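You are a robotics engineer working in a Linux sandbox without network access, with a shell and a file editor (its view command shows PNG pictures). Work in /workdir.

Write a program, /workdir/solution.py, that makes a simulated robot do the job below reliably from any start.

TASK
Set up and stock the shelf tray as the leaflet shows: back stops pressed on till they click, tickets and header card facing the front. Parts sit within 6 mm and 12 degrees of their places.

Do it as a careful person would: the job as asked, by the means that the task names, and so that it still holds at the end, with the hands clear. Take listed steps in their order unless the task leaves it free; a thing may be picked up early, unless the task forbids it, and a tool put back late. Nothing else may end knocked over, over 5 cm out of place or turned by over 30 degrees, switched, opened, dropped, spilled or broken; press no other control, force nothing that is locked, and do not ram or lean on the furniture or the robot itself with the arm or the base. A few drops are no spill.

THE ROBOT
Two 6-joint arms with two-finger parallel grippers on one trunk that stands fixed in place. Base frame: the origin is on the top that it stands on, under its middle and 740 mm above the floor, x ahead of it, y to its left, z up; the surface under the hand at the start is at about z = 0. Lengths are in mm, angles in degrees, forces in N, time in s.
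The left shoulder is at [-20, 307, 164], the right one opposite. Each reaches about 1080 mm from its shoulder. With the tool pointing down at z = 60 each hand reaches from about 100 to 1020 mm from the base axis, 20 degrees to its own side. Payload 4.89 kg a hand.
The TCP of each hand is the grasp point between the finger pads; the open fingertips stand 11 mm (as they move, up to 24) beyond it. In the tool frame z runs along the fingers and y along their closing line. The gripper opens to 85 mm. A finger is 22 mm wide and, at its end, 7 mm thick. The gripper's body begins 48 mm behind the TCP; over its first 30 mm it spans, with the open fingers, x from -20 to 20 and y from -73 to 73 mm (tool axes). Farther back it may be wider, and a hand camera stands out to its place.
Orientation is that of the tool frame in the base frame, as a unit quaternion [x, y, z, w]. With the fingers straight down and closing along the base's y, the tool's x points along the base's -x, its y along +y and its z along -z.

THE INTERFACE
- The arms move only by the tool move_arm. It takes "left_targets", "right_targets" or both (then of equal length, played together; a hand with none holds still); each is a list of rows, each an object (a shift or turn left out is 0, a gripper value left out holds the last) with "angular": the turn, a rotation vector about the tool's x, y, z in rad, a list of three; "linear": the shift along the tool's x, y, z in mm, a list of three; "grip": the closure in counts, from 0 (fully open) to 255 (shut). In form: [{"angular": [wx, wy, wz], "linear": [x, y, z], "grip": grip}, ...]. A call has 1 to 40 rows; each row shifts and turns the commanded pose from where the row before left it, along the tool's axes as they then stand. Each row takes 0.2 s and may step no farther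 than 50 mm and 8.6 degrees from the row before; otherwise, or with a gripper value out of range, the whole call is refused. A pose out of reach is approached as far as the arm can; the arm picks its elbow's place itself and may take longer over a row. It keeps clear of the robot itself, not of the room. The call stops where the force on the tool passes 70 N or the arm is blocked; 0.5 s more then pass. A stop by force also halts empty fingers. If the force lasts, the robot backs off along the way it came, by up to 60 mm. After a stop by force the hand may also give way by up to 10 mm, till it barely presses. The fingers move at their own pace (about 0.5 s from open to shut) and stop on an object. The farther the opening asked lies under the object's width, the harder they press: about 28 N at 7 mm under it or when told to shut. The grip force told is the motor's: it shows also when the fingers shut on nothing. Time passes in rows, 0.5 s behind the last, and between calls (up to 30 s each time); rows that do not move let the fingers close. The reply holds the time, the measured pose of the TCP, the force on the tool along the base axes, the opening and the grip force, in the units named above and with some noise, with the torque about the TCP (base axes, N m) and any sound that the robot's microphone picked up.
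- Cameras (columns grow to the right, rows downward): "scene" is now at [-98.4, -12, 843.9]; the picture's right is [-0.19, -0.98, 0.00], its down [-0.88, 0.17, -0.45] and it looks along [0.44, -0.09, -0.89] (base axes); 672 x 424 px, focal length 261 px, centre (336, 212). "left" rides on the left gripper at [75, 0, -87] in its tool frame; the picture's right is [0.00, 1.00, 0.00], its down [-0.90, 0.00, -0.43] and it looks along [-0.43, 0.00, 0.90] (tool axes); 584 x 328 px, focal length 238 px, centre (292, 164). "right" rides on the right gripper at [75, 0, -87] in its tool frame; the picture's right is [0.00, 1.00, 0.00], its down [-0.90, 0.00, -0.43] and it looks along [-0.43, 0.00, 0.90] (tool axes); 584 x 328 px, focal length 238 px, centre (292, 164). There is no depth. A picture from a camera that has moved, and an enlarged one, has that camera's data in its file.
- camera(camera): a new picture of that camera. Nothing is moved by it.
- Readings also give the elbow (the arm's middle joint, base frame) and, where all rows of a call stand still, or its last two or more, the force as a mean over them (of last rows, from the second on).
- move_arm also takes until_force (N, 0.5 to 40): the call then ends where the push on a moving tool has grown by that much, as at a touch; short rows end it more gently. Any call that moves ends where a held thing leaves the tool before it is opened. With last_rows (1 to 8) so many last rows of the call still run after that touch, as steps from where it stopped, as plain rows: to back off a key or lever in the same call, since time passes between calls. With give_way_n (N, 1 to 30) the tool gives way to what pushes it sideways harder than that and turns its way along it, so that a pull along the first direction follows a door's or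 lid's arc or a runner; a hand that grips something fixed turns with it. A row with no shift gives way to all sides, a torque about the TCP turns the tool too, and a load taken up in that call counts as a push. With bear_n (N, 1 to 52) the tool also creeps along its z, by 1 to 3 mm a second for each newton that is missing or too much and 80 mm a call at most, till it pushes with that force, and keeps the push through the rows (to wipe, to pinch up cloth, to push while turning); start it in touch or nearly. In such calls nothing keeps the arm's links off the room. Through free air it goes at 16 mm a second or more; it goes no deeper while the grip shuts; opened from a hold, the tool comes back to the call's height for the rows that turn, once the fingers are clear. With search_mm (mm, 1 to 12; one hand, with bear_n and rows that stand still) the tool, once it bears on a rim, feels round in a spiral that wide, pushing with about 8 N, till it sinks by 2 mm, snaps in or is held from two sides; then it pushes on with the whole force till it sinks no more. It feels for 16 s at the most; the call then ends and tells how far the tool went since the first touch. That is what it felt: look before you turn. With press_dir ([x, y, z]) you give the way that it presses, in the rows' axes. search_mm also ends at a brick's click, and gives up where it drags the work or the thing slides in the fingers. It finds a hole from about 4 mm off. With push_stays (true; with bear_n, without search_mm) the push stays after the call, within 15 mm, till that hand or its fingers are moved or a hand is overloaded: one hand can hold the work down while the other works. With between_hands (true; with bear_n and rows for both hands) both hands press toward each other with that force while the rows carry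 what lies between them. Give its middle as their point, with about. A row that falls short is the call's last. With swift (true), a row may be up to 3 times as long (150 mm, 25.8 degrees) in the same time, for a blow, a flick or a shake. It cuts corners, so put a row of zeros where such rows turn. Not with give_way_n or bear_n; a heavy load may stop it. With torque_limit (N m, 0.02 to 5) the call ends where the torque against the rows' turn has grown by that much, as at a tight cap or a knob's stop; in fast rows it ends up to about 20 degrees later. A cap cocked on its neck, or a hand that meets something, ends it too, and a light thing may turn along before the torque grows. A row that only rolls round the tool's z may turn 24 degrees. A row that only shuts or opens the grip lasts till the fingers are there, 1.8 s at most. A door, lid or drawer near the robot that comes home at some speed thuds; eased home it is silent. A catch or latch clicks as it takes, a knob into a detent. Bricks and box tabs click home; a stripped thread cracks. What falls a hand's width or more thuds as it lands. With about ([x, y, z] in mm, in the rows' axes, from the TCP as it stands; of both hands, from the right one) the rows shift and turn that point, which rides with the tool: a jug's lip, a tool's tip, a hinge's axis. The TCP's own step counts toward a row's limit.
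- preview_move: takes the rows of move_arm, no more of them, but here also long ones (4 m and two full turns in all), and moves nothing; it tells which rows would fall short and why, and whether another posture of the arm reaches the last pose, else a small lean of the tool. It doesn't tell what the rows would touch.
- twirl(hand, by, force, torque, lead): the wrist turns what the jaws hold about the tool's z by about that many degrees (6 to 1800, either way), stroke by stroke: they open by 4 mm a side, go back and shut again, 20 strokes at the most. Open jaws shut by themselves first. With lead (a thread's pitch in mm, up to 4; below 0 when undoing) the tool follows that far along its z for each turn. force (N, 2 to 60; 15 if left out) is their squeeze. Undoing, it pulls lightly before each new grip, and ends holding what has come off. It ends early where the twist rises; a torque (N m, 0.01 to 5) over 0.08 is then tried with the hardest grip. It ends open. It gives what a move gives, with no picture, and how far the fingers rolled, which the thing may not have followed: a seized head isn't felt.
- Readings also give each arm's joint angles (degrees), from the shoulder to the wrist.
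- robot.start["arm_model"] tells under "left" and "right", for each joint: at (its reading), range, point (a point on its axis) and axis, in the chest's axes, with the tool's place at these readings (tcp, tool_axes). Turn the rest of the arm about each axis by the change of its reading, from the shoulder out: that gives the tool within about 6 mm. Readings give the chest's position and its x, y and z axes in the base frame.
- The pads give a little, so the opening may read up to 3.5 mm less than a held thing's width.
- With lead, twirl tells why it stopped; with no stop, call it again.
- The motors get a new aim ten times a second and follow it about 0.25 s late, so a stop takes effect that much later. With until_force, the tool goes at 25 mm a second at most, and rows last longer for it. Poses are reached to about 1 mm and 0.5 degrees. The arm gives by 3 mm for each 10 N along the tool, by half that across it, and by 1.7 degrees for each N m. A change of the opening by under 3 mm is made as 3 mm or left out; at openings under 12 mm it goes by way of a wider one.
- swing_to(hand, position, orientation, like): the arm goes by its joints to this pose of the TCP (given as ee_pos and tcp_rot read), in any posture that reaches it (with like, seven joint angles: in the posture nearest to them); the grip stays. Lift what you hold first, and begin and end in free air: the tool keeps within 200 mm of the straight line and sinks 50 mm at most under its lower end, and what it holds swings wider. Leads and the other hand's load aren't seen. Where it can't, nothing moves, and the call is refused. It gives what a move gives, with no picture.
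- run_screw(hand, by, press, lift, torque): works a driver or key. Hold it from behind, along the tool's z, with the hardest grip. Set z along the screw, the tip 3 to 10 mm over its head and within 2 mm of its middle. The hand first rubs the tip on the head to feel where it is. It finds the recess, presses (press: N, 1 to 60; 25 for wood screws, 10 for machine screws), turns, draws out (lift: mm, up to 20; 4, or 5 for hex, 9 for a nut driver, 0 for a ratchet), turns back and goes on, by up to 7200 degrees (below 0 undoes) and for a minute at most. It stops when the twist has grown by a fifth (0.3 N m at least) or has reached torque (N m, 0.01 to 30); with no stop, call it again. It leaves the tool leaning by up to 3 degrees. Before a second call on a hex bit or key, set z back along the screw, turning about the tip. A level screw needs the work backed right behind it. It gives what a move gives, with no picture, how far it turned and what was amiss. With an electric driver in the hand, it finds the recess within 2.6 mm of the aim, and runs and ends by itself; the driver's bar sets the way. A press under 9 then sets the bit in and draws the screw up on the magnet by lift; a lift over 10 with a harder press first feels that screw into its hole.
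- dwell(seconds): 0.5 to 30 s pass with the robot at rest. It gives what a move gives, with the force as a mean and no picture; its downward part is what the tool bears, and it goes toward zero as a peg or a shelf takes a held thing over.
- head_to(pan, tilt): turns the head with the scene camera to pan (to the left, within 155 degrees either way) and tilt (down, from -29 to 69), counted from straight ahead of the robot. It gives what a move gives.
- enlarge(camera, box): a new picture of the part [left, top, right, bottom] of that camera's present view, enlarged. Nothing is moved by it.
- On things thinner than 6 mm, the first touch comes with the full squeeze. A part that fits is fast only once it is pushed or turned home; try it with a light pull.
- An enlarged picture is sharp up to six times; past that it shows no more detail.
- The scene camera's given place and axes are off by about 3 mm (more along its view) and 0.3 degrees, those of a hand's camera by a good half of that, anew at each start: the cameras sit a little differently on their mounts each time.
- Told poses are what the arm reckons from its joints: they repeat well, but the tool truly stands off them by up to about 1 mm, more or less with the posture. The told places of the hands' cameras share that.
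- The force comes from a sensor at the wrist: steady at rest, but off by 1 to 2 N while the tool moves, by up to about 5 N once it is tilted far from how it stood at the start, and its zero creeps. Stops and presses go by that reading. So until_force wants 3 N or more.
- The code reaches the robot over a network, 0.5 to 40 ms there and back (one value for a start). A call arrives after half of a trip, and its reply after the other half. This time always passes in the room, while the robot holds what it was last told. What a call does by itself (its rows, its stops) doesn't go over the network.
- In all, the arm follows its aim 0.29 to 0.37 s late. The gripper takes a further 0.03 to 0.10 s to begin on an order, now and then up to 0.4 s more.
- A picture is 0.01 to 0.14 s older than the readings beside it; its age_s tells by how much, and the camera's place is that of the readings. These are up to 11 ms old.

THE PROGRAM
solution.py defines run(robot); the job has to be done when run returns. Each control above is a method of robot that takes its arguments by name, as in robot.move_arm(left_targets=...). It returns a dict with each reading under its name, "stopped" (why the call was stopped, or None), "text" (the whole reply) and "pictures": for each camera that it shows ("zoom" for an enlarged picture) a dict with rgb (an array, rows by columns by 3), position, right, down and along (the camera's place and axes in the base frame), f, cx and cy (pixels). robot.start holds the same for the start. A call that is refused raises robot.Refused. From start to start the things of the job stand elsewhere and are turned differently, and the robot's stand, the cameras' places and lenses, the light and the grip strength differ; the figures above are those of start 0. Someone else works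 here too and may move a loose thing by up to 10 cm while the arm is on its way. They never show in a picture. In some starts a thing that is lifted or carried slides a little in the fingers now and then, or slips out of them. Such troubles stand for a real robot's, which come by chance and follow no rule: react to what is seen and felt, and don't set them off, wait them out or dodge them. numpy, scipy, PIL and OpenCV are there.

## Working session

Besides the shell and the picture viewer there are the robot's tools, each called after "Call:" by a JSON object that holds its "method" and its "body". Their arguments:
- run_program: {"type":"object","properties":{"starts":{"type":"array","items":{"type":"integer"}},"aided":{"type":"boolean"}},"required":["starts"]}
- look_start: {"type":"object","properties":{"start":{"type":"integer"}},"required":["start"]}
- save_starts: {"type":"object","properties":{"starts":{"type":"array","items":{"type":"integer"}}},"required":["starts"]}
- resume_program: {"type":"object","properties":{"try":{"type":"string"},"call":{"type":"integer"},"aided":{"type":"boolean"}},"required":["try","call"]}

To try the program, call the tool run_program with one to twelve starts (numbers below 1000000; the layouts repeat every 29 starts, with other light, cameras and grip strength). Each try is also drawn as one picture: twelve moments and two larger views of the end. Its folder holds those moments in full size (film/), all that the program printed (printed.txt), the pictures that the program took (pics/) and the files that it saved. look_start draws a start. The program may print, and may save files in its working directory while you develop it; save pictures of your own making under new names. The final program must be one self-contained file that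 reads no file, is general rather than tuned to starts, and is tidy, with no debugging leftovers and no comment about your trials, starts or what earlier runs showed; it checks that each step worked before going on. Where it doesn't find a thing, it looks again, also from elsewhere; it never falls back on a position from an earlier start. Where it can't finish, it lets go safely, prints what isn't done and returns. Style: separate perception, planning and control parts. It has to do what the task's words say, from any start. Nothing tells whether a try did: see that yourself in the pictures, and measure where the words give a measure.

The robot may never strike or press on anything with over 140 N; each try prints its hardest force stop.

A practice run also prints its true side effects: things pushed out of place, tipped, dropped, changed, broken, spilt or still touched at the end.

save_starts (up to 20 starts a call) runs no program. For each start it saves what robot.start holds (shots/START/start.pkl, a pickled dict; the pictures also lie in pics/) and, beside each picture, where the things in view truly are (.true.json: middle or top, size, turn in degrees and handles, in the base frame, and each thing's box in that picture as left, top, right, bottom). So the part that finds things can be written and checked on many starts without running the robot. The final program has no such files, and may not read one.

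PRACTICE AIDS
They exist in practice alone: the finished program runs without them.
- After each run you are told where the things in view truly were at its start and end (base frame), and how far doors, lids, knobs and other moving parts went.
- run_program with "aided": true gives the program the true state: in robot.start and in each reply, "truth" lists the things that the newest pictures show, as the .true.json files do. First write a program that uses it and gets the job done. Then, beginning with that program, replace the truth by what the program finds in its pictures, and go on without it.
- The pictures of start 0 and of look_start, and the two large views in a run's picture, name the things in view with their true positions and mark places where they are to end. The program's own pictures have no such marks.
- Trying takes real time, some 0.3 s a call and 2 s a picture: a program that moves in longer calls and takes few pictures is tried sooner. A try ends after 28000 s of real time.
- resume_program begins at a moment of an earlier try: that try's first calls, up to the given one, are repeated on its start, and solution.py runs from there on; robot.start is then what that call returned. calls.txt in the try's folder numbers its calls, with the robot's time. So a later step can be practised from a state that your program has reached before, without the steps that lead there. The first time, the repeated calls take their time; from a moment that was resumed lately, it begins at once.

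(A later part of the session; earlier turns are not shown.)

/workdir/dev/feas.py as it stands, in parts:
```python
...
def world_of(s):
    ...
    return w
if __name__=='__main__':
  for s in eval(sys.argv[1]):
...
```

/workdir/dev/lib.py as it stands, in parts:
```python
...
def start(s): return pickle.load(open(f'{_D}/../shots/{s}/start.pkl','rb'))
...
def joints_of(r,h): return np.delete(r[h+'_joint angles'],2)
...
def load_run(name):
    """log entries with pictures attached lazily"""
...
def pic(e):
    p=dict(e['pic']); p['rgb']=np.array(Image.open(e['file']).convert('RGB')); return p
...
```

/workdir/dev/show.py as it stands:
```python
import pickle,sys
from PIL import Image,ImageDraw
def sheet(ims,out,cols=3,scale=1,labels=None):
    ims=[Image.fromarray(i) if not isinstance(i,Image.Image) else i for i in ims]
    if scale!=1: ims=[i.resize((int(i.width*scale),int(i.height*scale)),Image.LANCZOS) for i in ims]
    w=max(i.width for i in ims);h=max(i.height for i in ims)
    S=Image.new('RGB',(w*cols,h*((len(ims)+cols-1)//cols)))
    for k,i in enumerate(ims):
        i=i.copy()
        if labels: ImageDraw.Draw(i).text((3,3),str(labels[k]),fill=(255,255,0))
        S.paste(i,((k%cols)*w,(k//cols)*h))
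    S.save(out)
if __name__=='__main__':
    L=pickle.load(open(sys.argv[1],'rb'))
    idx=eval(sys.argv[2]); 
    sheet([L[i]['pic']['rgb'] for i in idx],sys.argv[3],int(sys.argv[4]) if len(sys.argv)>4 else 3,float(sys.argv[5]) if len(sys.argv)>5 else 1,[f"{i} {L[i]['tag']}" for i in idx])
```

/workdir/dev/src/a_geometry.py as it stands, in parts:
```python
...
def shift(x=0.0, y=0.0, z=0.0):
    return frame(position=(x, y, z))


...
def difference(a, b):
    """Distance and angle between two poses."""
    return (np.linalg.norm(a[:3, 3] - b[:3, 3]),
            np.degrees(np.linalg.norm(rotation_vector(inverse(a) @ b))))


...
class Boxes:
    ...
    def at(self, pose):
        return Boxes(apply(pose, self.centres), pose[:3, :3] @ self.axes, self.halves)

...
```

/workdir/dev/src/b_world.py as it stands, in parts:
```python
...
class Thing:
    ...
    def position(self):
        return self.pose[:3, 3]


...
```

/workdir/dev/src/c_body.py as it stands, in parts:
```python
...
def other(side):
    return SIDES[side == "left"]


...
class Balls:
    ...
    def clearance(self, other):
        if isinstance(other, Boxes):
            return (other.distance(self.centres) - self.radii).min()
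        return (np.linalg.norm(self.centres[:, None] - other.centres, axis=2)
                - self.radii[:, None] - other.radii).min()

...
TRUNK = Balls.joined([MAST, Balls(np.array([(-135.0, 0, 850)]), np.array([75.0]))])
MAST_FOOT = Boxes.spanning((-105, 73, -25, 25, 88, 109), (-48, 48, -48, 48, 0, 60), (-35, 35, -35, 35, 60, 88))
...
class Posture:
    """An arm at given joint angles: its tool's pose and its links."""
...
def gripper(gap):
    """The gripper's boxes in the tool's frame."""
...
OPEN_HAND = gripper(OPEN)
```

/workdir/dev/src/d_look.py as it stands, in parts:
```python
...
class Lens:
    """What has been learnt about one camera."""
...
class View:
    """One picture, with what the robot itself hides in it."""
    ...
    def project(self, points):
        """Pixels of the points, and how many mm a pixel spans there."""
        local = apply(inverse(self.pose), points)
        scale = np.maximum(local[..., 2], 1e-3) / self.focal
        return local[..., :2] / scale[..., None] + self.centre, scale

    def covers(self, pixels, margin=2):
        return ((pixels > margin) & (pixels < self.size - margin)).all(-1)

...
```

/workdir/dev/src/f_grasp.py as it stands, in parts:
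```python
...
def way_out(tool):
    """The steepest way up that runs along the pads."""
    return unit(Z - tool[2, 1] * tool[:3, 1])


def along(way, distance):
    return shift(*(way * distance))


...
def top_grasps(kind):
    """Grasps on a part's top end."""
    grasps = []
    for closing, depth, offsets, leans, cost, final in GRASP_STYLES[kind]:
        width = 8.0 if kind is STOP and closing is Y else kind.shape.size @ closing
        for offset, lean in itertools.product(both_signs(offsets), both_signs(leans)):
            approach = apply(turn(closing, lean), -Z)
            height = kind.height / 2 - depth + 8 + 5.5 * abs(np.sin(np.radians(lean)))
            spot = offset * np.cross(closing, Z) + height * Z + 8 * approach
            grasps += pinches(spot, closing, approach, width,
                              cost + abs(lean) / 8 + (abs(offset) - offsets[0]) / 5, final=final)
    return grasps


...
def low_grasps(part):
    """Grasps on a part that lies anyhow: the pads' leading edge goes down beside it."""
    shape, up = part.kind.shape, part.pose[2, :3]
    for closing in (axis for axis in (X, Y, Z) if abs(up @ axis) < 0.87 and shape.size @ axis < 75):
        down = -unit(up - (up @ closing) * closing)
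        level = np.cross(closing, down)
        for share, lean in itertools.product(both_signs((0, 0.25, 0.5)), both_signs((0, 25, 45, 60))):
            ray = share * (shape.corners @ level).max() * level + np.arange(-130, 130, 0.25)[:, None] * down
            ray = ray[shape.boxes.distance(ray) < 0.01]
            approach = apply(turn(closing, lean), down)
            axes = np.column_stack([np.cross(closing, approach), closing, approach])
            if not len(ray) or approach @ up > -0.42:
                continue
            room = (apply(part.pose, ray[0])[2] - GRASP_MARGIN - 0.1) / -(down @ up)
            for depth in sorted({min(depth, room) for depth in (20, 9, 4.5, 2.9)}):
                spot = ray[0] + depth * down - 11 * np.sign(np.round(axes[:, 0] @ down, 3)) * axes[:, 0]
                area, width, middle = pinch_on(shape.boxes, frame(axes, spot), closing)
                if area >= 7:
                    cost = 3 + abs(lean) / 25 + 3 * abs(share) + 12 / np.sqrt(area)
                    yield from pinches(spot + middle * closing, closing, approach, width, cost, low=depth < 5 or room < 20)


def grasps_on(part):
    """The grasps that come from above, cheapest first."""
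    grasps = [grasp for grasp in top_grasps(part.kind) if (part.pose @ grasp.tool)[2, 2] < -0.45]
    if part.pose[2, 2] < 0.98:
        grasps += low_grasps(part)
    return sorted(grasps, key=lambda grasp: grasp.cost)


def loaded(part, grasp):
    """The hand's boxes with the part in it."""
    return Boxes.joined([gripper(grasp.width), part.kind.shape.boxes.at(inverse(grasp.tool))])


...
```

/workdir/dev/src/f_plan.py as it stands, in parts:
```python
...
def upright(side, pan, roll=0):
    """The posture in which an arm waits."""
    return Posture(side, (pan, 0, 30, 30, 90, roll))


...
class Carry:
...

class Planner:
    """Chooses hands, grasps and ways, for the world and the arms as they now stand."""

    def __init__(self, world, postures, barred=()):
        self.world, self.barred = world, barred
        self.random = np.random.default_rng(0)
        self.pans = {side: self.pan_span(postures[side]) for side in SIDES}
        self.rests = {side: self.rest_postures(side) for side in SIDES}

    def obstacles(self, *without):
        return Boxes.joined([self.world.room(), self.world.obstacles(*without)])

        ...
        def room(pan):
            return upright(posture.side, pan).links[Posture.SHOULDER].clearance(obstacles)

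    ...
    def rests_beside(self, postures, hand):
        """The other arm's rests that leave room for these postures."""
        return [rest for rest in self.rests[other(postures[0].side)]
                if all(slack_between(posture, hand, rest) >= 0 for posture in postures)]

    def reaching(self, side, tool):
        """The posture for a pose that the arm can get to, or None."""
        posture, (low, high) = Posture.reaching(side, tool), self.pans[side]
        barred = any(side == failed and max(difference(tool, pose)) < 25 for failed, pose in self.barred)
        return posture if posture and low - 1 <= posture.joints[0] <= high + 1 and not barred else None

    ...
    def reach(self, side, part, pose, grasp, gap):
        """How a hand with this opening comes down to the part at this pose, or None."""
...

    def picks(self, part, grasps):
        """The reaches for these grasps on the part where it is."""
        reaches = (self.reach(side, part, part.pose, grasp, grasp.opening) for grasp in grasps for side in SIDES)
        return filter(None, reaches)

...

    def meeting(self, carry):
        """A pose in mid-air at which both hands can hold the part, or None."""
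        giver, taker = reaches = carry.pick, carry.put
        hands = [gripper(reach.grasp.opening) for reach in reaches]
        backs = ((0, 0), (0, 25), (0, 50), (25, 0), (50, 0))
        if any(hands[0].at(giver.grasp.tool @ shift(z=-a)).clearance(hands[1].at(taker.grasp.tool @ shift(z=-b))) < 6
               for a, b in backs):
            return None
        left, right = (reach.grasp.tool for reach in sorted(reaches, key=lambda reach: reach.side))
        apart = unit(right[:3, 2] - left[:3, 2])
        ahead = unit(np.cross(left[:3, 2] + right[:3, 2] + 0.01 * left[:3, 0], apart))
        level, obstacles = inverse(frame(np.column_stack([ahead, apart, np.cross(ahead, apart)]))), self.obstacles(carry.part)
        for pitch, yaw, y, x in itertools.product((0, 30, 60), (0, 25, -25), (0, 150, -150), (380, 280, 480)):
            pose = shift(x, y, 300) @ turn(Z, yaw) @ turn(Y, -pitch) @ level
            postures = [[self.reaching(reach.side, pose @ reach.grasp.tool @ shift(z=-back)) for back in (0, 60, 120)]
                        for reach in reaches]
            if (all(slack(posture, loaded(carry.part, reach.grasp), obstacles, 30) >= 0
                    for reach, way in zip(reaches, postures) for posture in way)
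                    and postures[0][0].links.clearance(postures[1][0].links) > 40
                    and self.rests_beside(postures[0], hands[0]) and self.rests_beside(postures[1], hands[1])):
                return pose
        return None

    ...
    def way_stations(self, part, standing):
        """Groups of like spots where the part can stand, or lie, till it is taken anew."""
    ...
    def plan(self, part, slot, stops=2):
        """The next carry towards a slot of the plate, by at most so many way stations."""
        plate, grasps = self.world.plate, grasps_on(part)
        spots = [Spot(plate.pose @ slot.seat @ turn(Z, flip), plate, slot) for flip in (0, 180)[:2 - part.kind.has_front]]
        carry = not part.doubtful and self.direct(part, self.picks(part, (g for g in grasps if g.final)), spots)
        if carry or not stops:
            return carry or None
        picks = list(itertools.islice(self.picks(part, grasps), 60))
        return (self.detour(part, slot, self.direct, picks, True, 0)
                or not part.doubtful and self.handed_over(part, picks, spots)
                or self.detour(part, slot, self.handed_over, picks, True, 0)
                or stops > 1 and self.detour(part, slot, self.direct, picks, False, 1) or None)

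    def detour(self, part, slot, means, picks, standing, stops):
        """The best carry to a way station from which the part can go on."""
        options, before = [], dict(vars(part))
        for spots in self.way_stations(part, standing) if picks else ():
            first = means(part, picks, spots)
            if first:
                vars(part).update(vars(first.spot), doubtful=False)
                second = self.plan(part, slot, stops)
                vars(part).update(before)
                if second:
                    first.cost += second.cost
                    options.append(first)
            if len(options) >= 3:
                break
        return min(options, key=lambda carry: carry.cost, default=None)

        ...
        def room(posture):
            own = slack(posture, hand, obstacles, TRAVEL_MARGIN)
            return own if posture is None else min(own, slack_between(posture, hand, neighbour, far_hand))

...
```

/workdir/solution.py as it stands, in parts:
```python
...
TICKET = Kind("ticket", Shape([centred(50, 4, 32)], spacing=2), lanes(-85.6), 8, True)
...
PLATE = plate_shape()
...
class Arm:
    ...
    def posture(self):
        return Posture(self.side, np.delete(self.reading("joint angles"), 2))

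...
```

```bash
cd /workdir/dev; python3 - <<'EOF'
s=open('src/f_plan.py').read()
a=s.index('    def picks(self'); b=s.index('    def meeting(self')
s=s[:a]+'''    def picks(self, part):
        """The grasps on a part where it is, and a function that tells the reaches for one of them."""
        pose = part.pose

        @functools.lru_cache(maxsize=None)
        def reaches(grasp):
            return list(filter(None, (self.reach(side, part, pose, grasp, grasp.opening) for side in SIDES)))

        return grasps_on(part), reaches

    def puts(self, part, side, grasp, spots):
        for spot in spots:
            put = suits(grasp, spot) and self.reach(side, part, spot.pose, grasp, grasp.release)
            if put:
                # A ticket is set in with the camera over the tray's front, where no carton hides the plate.
                put.cost += 2 * (spot.carrier is self.world.plate and part.kind is TICKET and grasp.tool[1, 0] > 0)
                yield spot, put

    def direct(self, part, picks, spots):
        """The cheapest carry in one hand."""
        (grasps, reaches), carries = picks, []
        for grasp in [grasp for grasp in grasps if suits(grasp, spots[0])]:
            if any(grasp.cost > carry.cost - 1 for carry in carries) or len(carries) > 7:
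                break
            carries += [Carry(part, spot, pick, put, grasp.cost + pick.cost + put.cost
                              + difference(part.pose, spot.pose)[1] / 180)
                        for pick in reaches(grasp) for spot, put in self.puts(part, pick.side, grasp, spots)]
        return cheapest(carries)

    def handed_over(self, part, picks, spots):
        """The cheapest carry in which one hand takes the part from the other."""
        grasps, reaches = picks
        starts = list(itertools.islice(itertools.chain.from_iterable(map(reaches, grasps)), 80))
        ends = [end for grasp in top_grasps(part.kind) if starts and grasp.final and grasp.opening > grasp.width + 10
                for side in SIDES for end in self.puts(part, side, grasp, spots)]
        carries = [Carry(part, spot, pick, put, 10 + pick.grasp.cost + pick.cost + put.grasp.cost + put.cost)
                   for pick in starts for spot, put in ends if put.side != pick.side]
        apart = (carry for carry in sorted(carries, key=lambda carry: carry.cost) if share(carry.pick.grasp, carry.put.grasp))
        for carry in itertools.islice(apart, 25):
            carry.meeting = self.meeting(carry)
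            if carry.meeting is not None:
                return carry
        return None

'''+s[b:]
a=s.index('        giver, taker = reaches = carry.pick'); b=s.index('        left, right = (reach.grasp.tool')
s=s[:a]+'''        reaches = carry.pick, carry.put
'''+s[b:]
s=s.replace("and self.rests_beside(postures[0], hands[0]) and self.rests_beside(postures[1], hands[1])):","and all(self.rests_beside(way[::2], OPEN_HAND) for way in postures)):")
s=s.replace('''        plate, grasps = self.world.plate, grasps_on(part)
''','''        plate, picks = self.world.plate, self.picks(part)
''')
s=s.replace("self.direct(part, self.picks(part, (g for g in grasps if g.final)), spots)","self.direct(part, picks, spots)")
s=s.replace("        picks = list(itertools.islice(self.picks(part, grasps), 60))\n","")
s=s.replace("self.way_stations(part, standing) if picks else ():","self.way_stations(part, standing):")
s=s.replace("        return min(options, key=lambda carry: carry.cost, default=None)","        return cheapest(options)")
s=s.replace('''class Planner:
''','''def cheapest(carries):
    return min(filter(None, carries), key=lambda carry: carry.cost, default=None)


def suits(grasp, spot):
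    """Whether a part can be set down there from above in this grasp."""
    tool = spot.pose @ grasp.tool
    return tool[2, 2] < -0.42 and abs(tool[2, 1]) < 0.15 and (grasp.final or not spot.slot or spot.carrier.kind is not PLATE)


class Planner:
''')
open('src/f_plan.py','w').write(s)
s=open('src/f_grasp.py').read()
s=s.replace('''def loaded(part''','''def share(one, other):
    """Whether two hands can come to these grasps and leave them, each while the other holds on."""
    return all(gripper(one.opening).at(one.tool @ shift(z=-a)).clearance(gripper(other.opening).at(other.tool @ shift(z=-b))) > 6
               for a, b in ((0, 0), (0, 25), (0, 50), (25, 0), (50, 0)))


def loaded(part''')
s=s.replace("for share, lean in","for offset, lean in").replace("ray = share *","ray = offset *").replace("abs(share)","abs(offset)")
open('src/f_grasp.py','w').write(s)
EOF
cat > why.py <<'EOF'
from feas import *
def terms(posture,hand,obs,margin):
    if posture is None: return {'IK':-99}
    links, hand = posture.links, hand.at(posture.tool);root = links[posture.ROOT]
    return dict(hand=hand.clearance(obs, margin + 30) - margin, links=links[posture.BEYOND].clearance(obs) - 8,rw=root.clearance(links[posture.WRIST]) - 30, rh=root.clearance(hand) - 15,fh=links[posture.FOREARM].clearance(hand) - 15, th=TRUNK.clearance(hand) - 18, tl=TRUNK.clearance(links) - 12)
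def why(w,P,part,pose,grasps,release=False):
    for side in SIDES:
        rows=[]
        for g in grasps:
            tool=pose@g.tool;worst=(99,'')
            for up in (0,45,100):
                p=Posture.reaching(side,along(way_out(tool),up)@tool)
                t=terms(p,gripper(g.release if release else g.opening),P.obstacles(part),1)
                if p and not P.pans[side][0]<=p.joints[0]<=P.pans[side][1]: t['pan']=-50
                k=min(t,key=t.get)
                if t[k]<worst[0]:
                    who=''
                    if k in('hand','links'):
                        body=gripper(g.opening).at(p.tool) if k=='hand' else p.links[p.BEYOND]
                        who=min([(x.name,x.boxes) for x in w.things if x is not part]+[('room',w.room()),('foot',MAST_FOOT)],key=lambda nb:body.clearance(nb[1]))[0]
                    worst=(round(t[k],1),k,who,up,p and p.joints.round().tolist())
            rows.append(worst)
        print('  ',side,sorted(rows,key=lambda r:-r[0])[:2])
if __name__=='__main__':
  for s,name in eval(sys.argv[1]):
    w=world_of(s);st=start(s);now={h:upright(h,Posture(h,joints_of(st,h)).joints[0]) for h in SIDES}
    p=next(x for x in w.things if x.name==name);slot=next(x for x in PLATE.slots if x.kind is p.kind and x.colour==p.colour)
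    for q in PLATE.slots[:PLATE.slots.index(slot)]:
        x=next((x for x in w.things if x.kind is q.kind and x.colour==q.colour and x.carrier is not w.plate and x is not p),None)
        if x: x.pose,x.carrier,x.slot=w.plate.pose@q.seat,w.plate,q
    P=Planner(w,now);print(s,name,p.position.round(),'pick');G=[g for g in top_grasps(p.kind) if g.final]
    why(w,P,p,p.pose,G);print(' put');why(w,P,p,w.plate.pose@slot.seat,G,True)
EOF
python3 why.py "[(0,'green carton'),(0,'red carton'),(0,'green ticket'),(2,'purple ticket'),(3,'purple ticket'),(7,'purple ticket'),(27,'purple ticket'),(27,'red ticket')]"
```

```text
0 green carton [ 386. -596.   44.] pick
   left [(-99, 'IK', '', 0, None), (-99, 'IK', '', 0, None)]
   right [(np.float64(25.7), 'hand', 'red carton', 0, [-50.0, -8.0, 137.0, 129.0, 90.0, 121.0]), (np.float64(25.7), 'hand', 'red carton', 0, [-50.0, -8.0, 137.0, 129.0, 90.0, -59.0])]
 put
   left [(np.float64(2.7), 'hand', 'back stop', 0, [71.0, 30.0, 88.0, 118.0, 90.0, 47.0]), (np.float64(2.7), 'hand', 'back stop', 0, [71.0, 30.0, 88.0, 118.0, 90.0, 47.0])]
   right [(-50, 'pan', '', 0, [20.0, -56.0, 154.0, 98.0, 90.0, 44.0]), (-50, 'pan', '', 0, [20.0, -56.0, 154.0, 98.0, 90.0, 44.0])]
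0 red carton [ 391. -483.   44.] pick
   left [(-99, 'IK', '', 0, None), (-99, 'IK', '', 0, None)]
   right [(-50, 'pan', '', 0, [-34.0, -14.0, 141.0, 127.0, 90.0, -73.0]), (-50, 'pan', '', 0, [-34.0, -14.0, 141.0, 127.0, 90.0, -73.0])]
 put
   left [(np.float64(2.7), 'hand', 'back stop', 0, [67.0, 35.0, 79.0, 114.0, 90.0, 43.0]), (np.float64(2.7), 'hand', 'back stop', 0, [67.0, 35.0, 79.0, 114.0, 90.0, 43.0])]
   right [(-50, 'pan', '', 0, [3.0, -50.0, 153.0, 103.0, 90.0, 27.0]), (-50, 'pan', '', 0, [3.0, -50.0, 153.0, 103.0, 90.0, 27.0])]
0 green ticket [ 275. -451.   24.] pick
   left [(np.float64(4.0), 'hand', 'red ticket', 0, [70.0, 64.0, 36.0, 106.0, 98.0, -122.0]), (np.float64(4.0), 'hand', 'red ticket', 0, [70.0, 64.0, 36.0, 106.0, 98.0, 58.0])]
   right [(-50, 'pan', '', 0, [-32.0, -6.0, 142.0, 108.0, 100.0, 162.0]), (-50, 'pan', '', 0, [-32.0, -6.0, 142.0, 108.0, 100.0, 162.0])]
 put
   left [(np.float64(6.6), 'hand', 'purple ticket', 0, [76.0, 44.0, 72.0, 108.0, 96.0, -37.0]), (np.float64(6.6), 'hand', 'purple ticket', 0, [76.0, 44.0, 72.0, 108.0, 96.0, -37.0])]
   right [(-50, 'pan', '', 0, [34.0, -22.0, 152.0, 104.0, 105.0, 152.0]), (-50, 'pan', '', 0, [34.0, -22.0, 152.0, 104.0, 105.0, 152.0])]
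2 purple ticket [ 265. -211.   24.] pick
   left [(np.float64(-4.2), 'hand', 'red carton', 0, [69.0, 33.0, 106.0, 159.0, 113.0, -132.0]), (np.float64(-4.2), 'hand', 'red carton', 0, [69.0, 33.0, 106.0, 159.0, 113.0, 48.0])]
   right [(np.float64(-8.7), 'hand', 'divider', 0, [6.0, -2.0, 139.0, 109.0, 79.0, -159.0]), (np.float64(-8.7), 'hand', 'divider', 0, [6.0, -2.0, 139.0, 109.0, 79.0, 21.0])]
 put
   left [(np.float64(7.9), 'hand', 'fence', 0, [52.0, 8.0, 134.0, 148.0, 98.0, -128.0]), (np.float64(7.9), 'hand', 'plate', 0, [52.0, 8.0, 134.0, 148.0, 98.0, -128.0])]
   right [(np.float64(7.9), 'hand', 'fence', 0, [56.0, 13.0, 127.0, 146.0, 98.0, -124.0]), (np.float64(7.9), 'hand', 'plate', 0, [56.0, 13.0, 127.0, 146.0, 98.0, -124.0])]
3 purple ticket [ 266. -508.   24.] pick
   left [(-99, 'IK', '', 0, None), (-99, 'IK', '', 0, None)]
   right [(np.float64(4.0), 'hand', 'red ticket', 0, [-44.0, -13.0, 148.0, 119.0, 103.0, 142.0]), (np.float64(4.0), 'hand', 'red ticket', 0, [-44.0, -13.0, 148.0, 119.0, 103.0, -38.0])]
 put
   left [(np.float64(7.9), 'hand', 'fence', 0, [71.0, 21.0, 112.0, 129.0, 99.0, -68.0]), (np.float64(7.9), 'hand', 'plate', 0, [71.0, 21.0, 112.0, 129.0, 99.0, -68.0])]
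   right [(np.float64(7.9), 'hand', 'fence', 0, [52.0, -11.0, 153.0, 152.0, 92.0, -169.0]), (np.float64(7.9), 'hand', 'plate', 0, [52.0, -11.0, 153.0, 152.0, 92.0, -169.0])]
7 purple ticket [ 187. -496.   24.] pick
   left [(np.float64(-33.1), 'tl', '', 0, [78.0, 68.0, 32.0, 110.0, 107.0, -122.0]), (np.float64(-33.1), 'tl', '', 0, [78.0, 68.0, 32.0, 110.0, 107.0, -122.0])]
   right [(np.float64(3.5), 'hand', 'ticket holder', 0, [-55.0, -19.0, 152.0, 108.0, 107.0, 148.0]), (np.float64(3.5), 'hand', 'ticket holder', 0, [-55.0, -19.0, 152.0, 108.0, 107.0, -32.0])]
 put
   left [(np.float64(7.9), 'hand', 'fence', 0, [63.0, 35.0, 88.0, 113.0, 92.0, -14.0]), (np.float64(7.9), 'hand', 'plate', 0, [63.0, 35.0, 88.0, 113.0, 92.0, -14.0])]
   right [(np.float64(7.9), 'hand', 'fence', 0, [13.0, -23.0, 156.0, 133.0, 80.0, 90.0]), (np.float64(7.9), 'hand', 'plate', 0, [13.0, -23.0, 156.0, 133.0, 80.0, 90.0])]
27 purple ticket [ 224. -153.   24.] pick
   left [(np.float64(-1.3), 'hand', 'plate', 0, [52.0, 33.0, 92.0, 102.0, 70.0, -141.0]), (np.float64(-1.3), 'hand', 'plate', 0, [52.0, 33.0, 92.0, 102.0, 70.0, 39.0])]
   right [(np.float64(-1.3), 'hand', 'plate', 0, [20.0, 0.0, 137.0, 111.0, 76.0, -154.0]), (np.float64(-1.3), 'hand', 'plate', 0, [20.0, 0.0, 137.0, 111.0, 76.0, 26.0])]
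 put
   left [(np.float64(7.9), 'hand', 'fence', 0, [34.0, -3.0, 147.0, 152.0, 85.0, 148.0]), (np.float64(7.9), 'hand', 'plate', 0, [34.0, -3.0, 147.0, 152.0, 85.0, 148.0])]
   right [(np.float64(7.9), 'hand', 'fence', 0, [59.0, 24.0, 106.0, 125.0, 98.0, -55.0]), (np.float64(7.9), 'hand', 'plate', 0, [59.0, 24.0, 106.0, 125.0, 98.0, -55.0])]
27 red ticket [ 200. -301.   24.] pick
   left [(np.float64(5.5), 'hand', 'ticket holder', 0, [68.0, 42.0, 78.0, 120.0, 90.0, -121.0]), (np.float64(5.5), 'hand', 'ticket holder', 0, [68.0, 42.0, 78.0, 120.0, 90.0, 59.0])]
   right [(np.float64(3.2), 'rh', '', 0, [-8.0, -17.0, 150.0, 103.0, 89.0, 1.0]), (np.float64(2.5), 'hand', 'ticket holder', 0, [-8.0, -17.0, 150.0, 103.0, 89.0, 1.0])]
 put
   left [(np.float64(-8.2), 'hand', 'foot', 0, [57.0, 5.0, 159.0, 194.0, 86.0, -8.0]), (np.float64(-8.2), 'hand', 'foot', 0, [57.0, 5.0, 159.0, 194.0, 86.0, -8.0])]
   right [(np.float64(-8.2), 'hand', 'foot', 0, [75.0, 23.0, 107.0, 106.0, 108.0, -35.0]), (np.float64(-8.2), 'hand', 'foot', 0, [75.0, 23.0, 107.0, 106.0, 108.0, -35.0])]
```

```bash
cd /workdir/dev; cat > sh1.py <<'EOF'
from lib import *
from show import sheet
out=[]
for s in (3,10,17,26,8):
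    R=load_run(f'014_start{s}')
    for e in R['pics']:
        if e['side']=='scene' or e['pic']['f']>300: continue
        v=View(dict(e['pic'],rgb=np.zeros((328,584,3))),Lens(),None,None)
        for h in SIDES:
            p=Posture(h,joints_of(e['state'],h));c=p.links.centres[5];px,sc=v.project(c)
            d=c-v.eye
            if v.covers(px,40) and 40<px[1]<230: out.append((abs(d[2])/np.linalg.norm(d),s,e,h,px,sc))
out.sort(key=lambda r:r[0]);ims=[]
for el,s,e,h,px,sc in out[:40:5]:
    v=View(pic(e),Lens(),None,None);p=Posture(h,joints_of(e['state'],h));im=cv2.resize(v.rgb,None,fx=3,fy=3,interpolation=cv2.INTER_CUBIC)
    for c,r in zip(p.links.centres[:13],p.links.radii[:13]):
        q,k=v.project(c);cv2.circle(im,tuple((q*3).astype(int)),int(3*r/k),(255,0,0) if np.allclose(c,p.links.centres[5]) else (0,255,0),1)
    x,y=(px*3).astype(int);im=np.pad(im,((200,200),(200,200),(0,0)))[y:y+400,x:x+400];ims.append(im);print(s,e['n'],h,round(el,2),p.joints.round())
sheet(ims,'/tmp/s.png',4)
EOF
python3 sh1.py
```

```text
Traceback (most recent call last):
  File "/workdir/dev/sh1.py", line 19, in <module>
    sheet(ims,'/tmp/s.png',4)
    ~~~~~^^^^^^^^^^^^^^^^^^^^
  File "/workdir/dev/show.py", line 6, in sheet
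    w=max(i.width for i in ims);h=max(i.height for i in ims)
ValueError: max() iterable argument is empty
```

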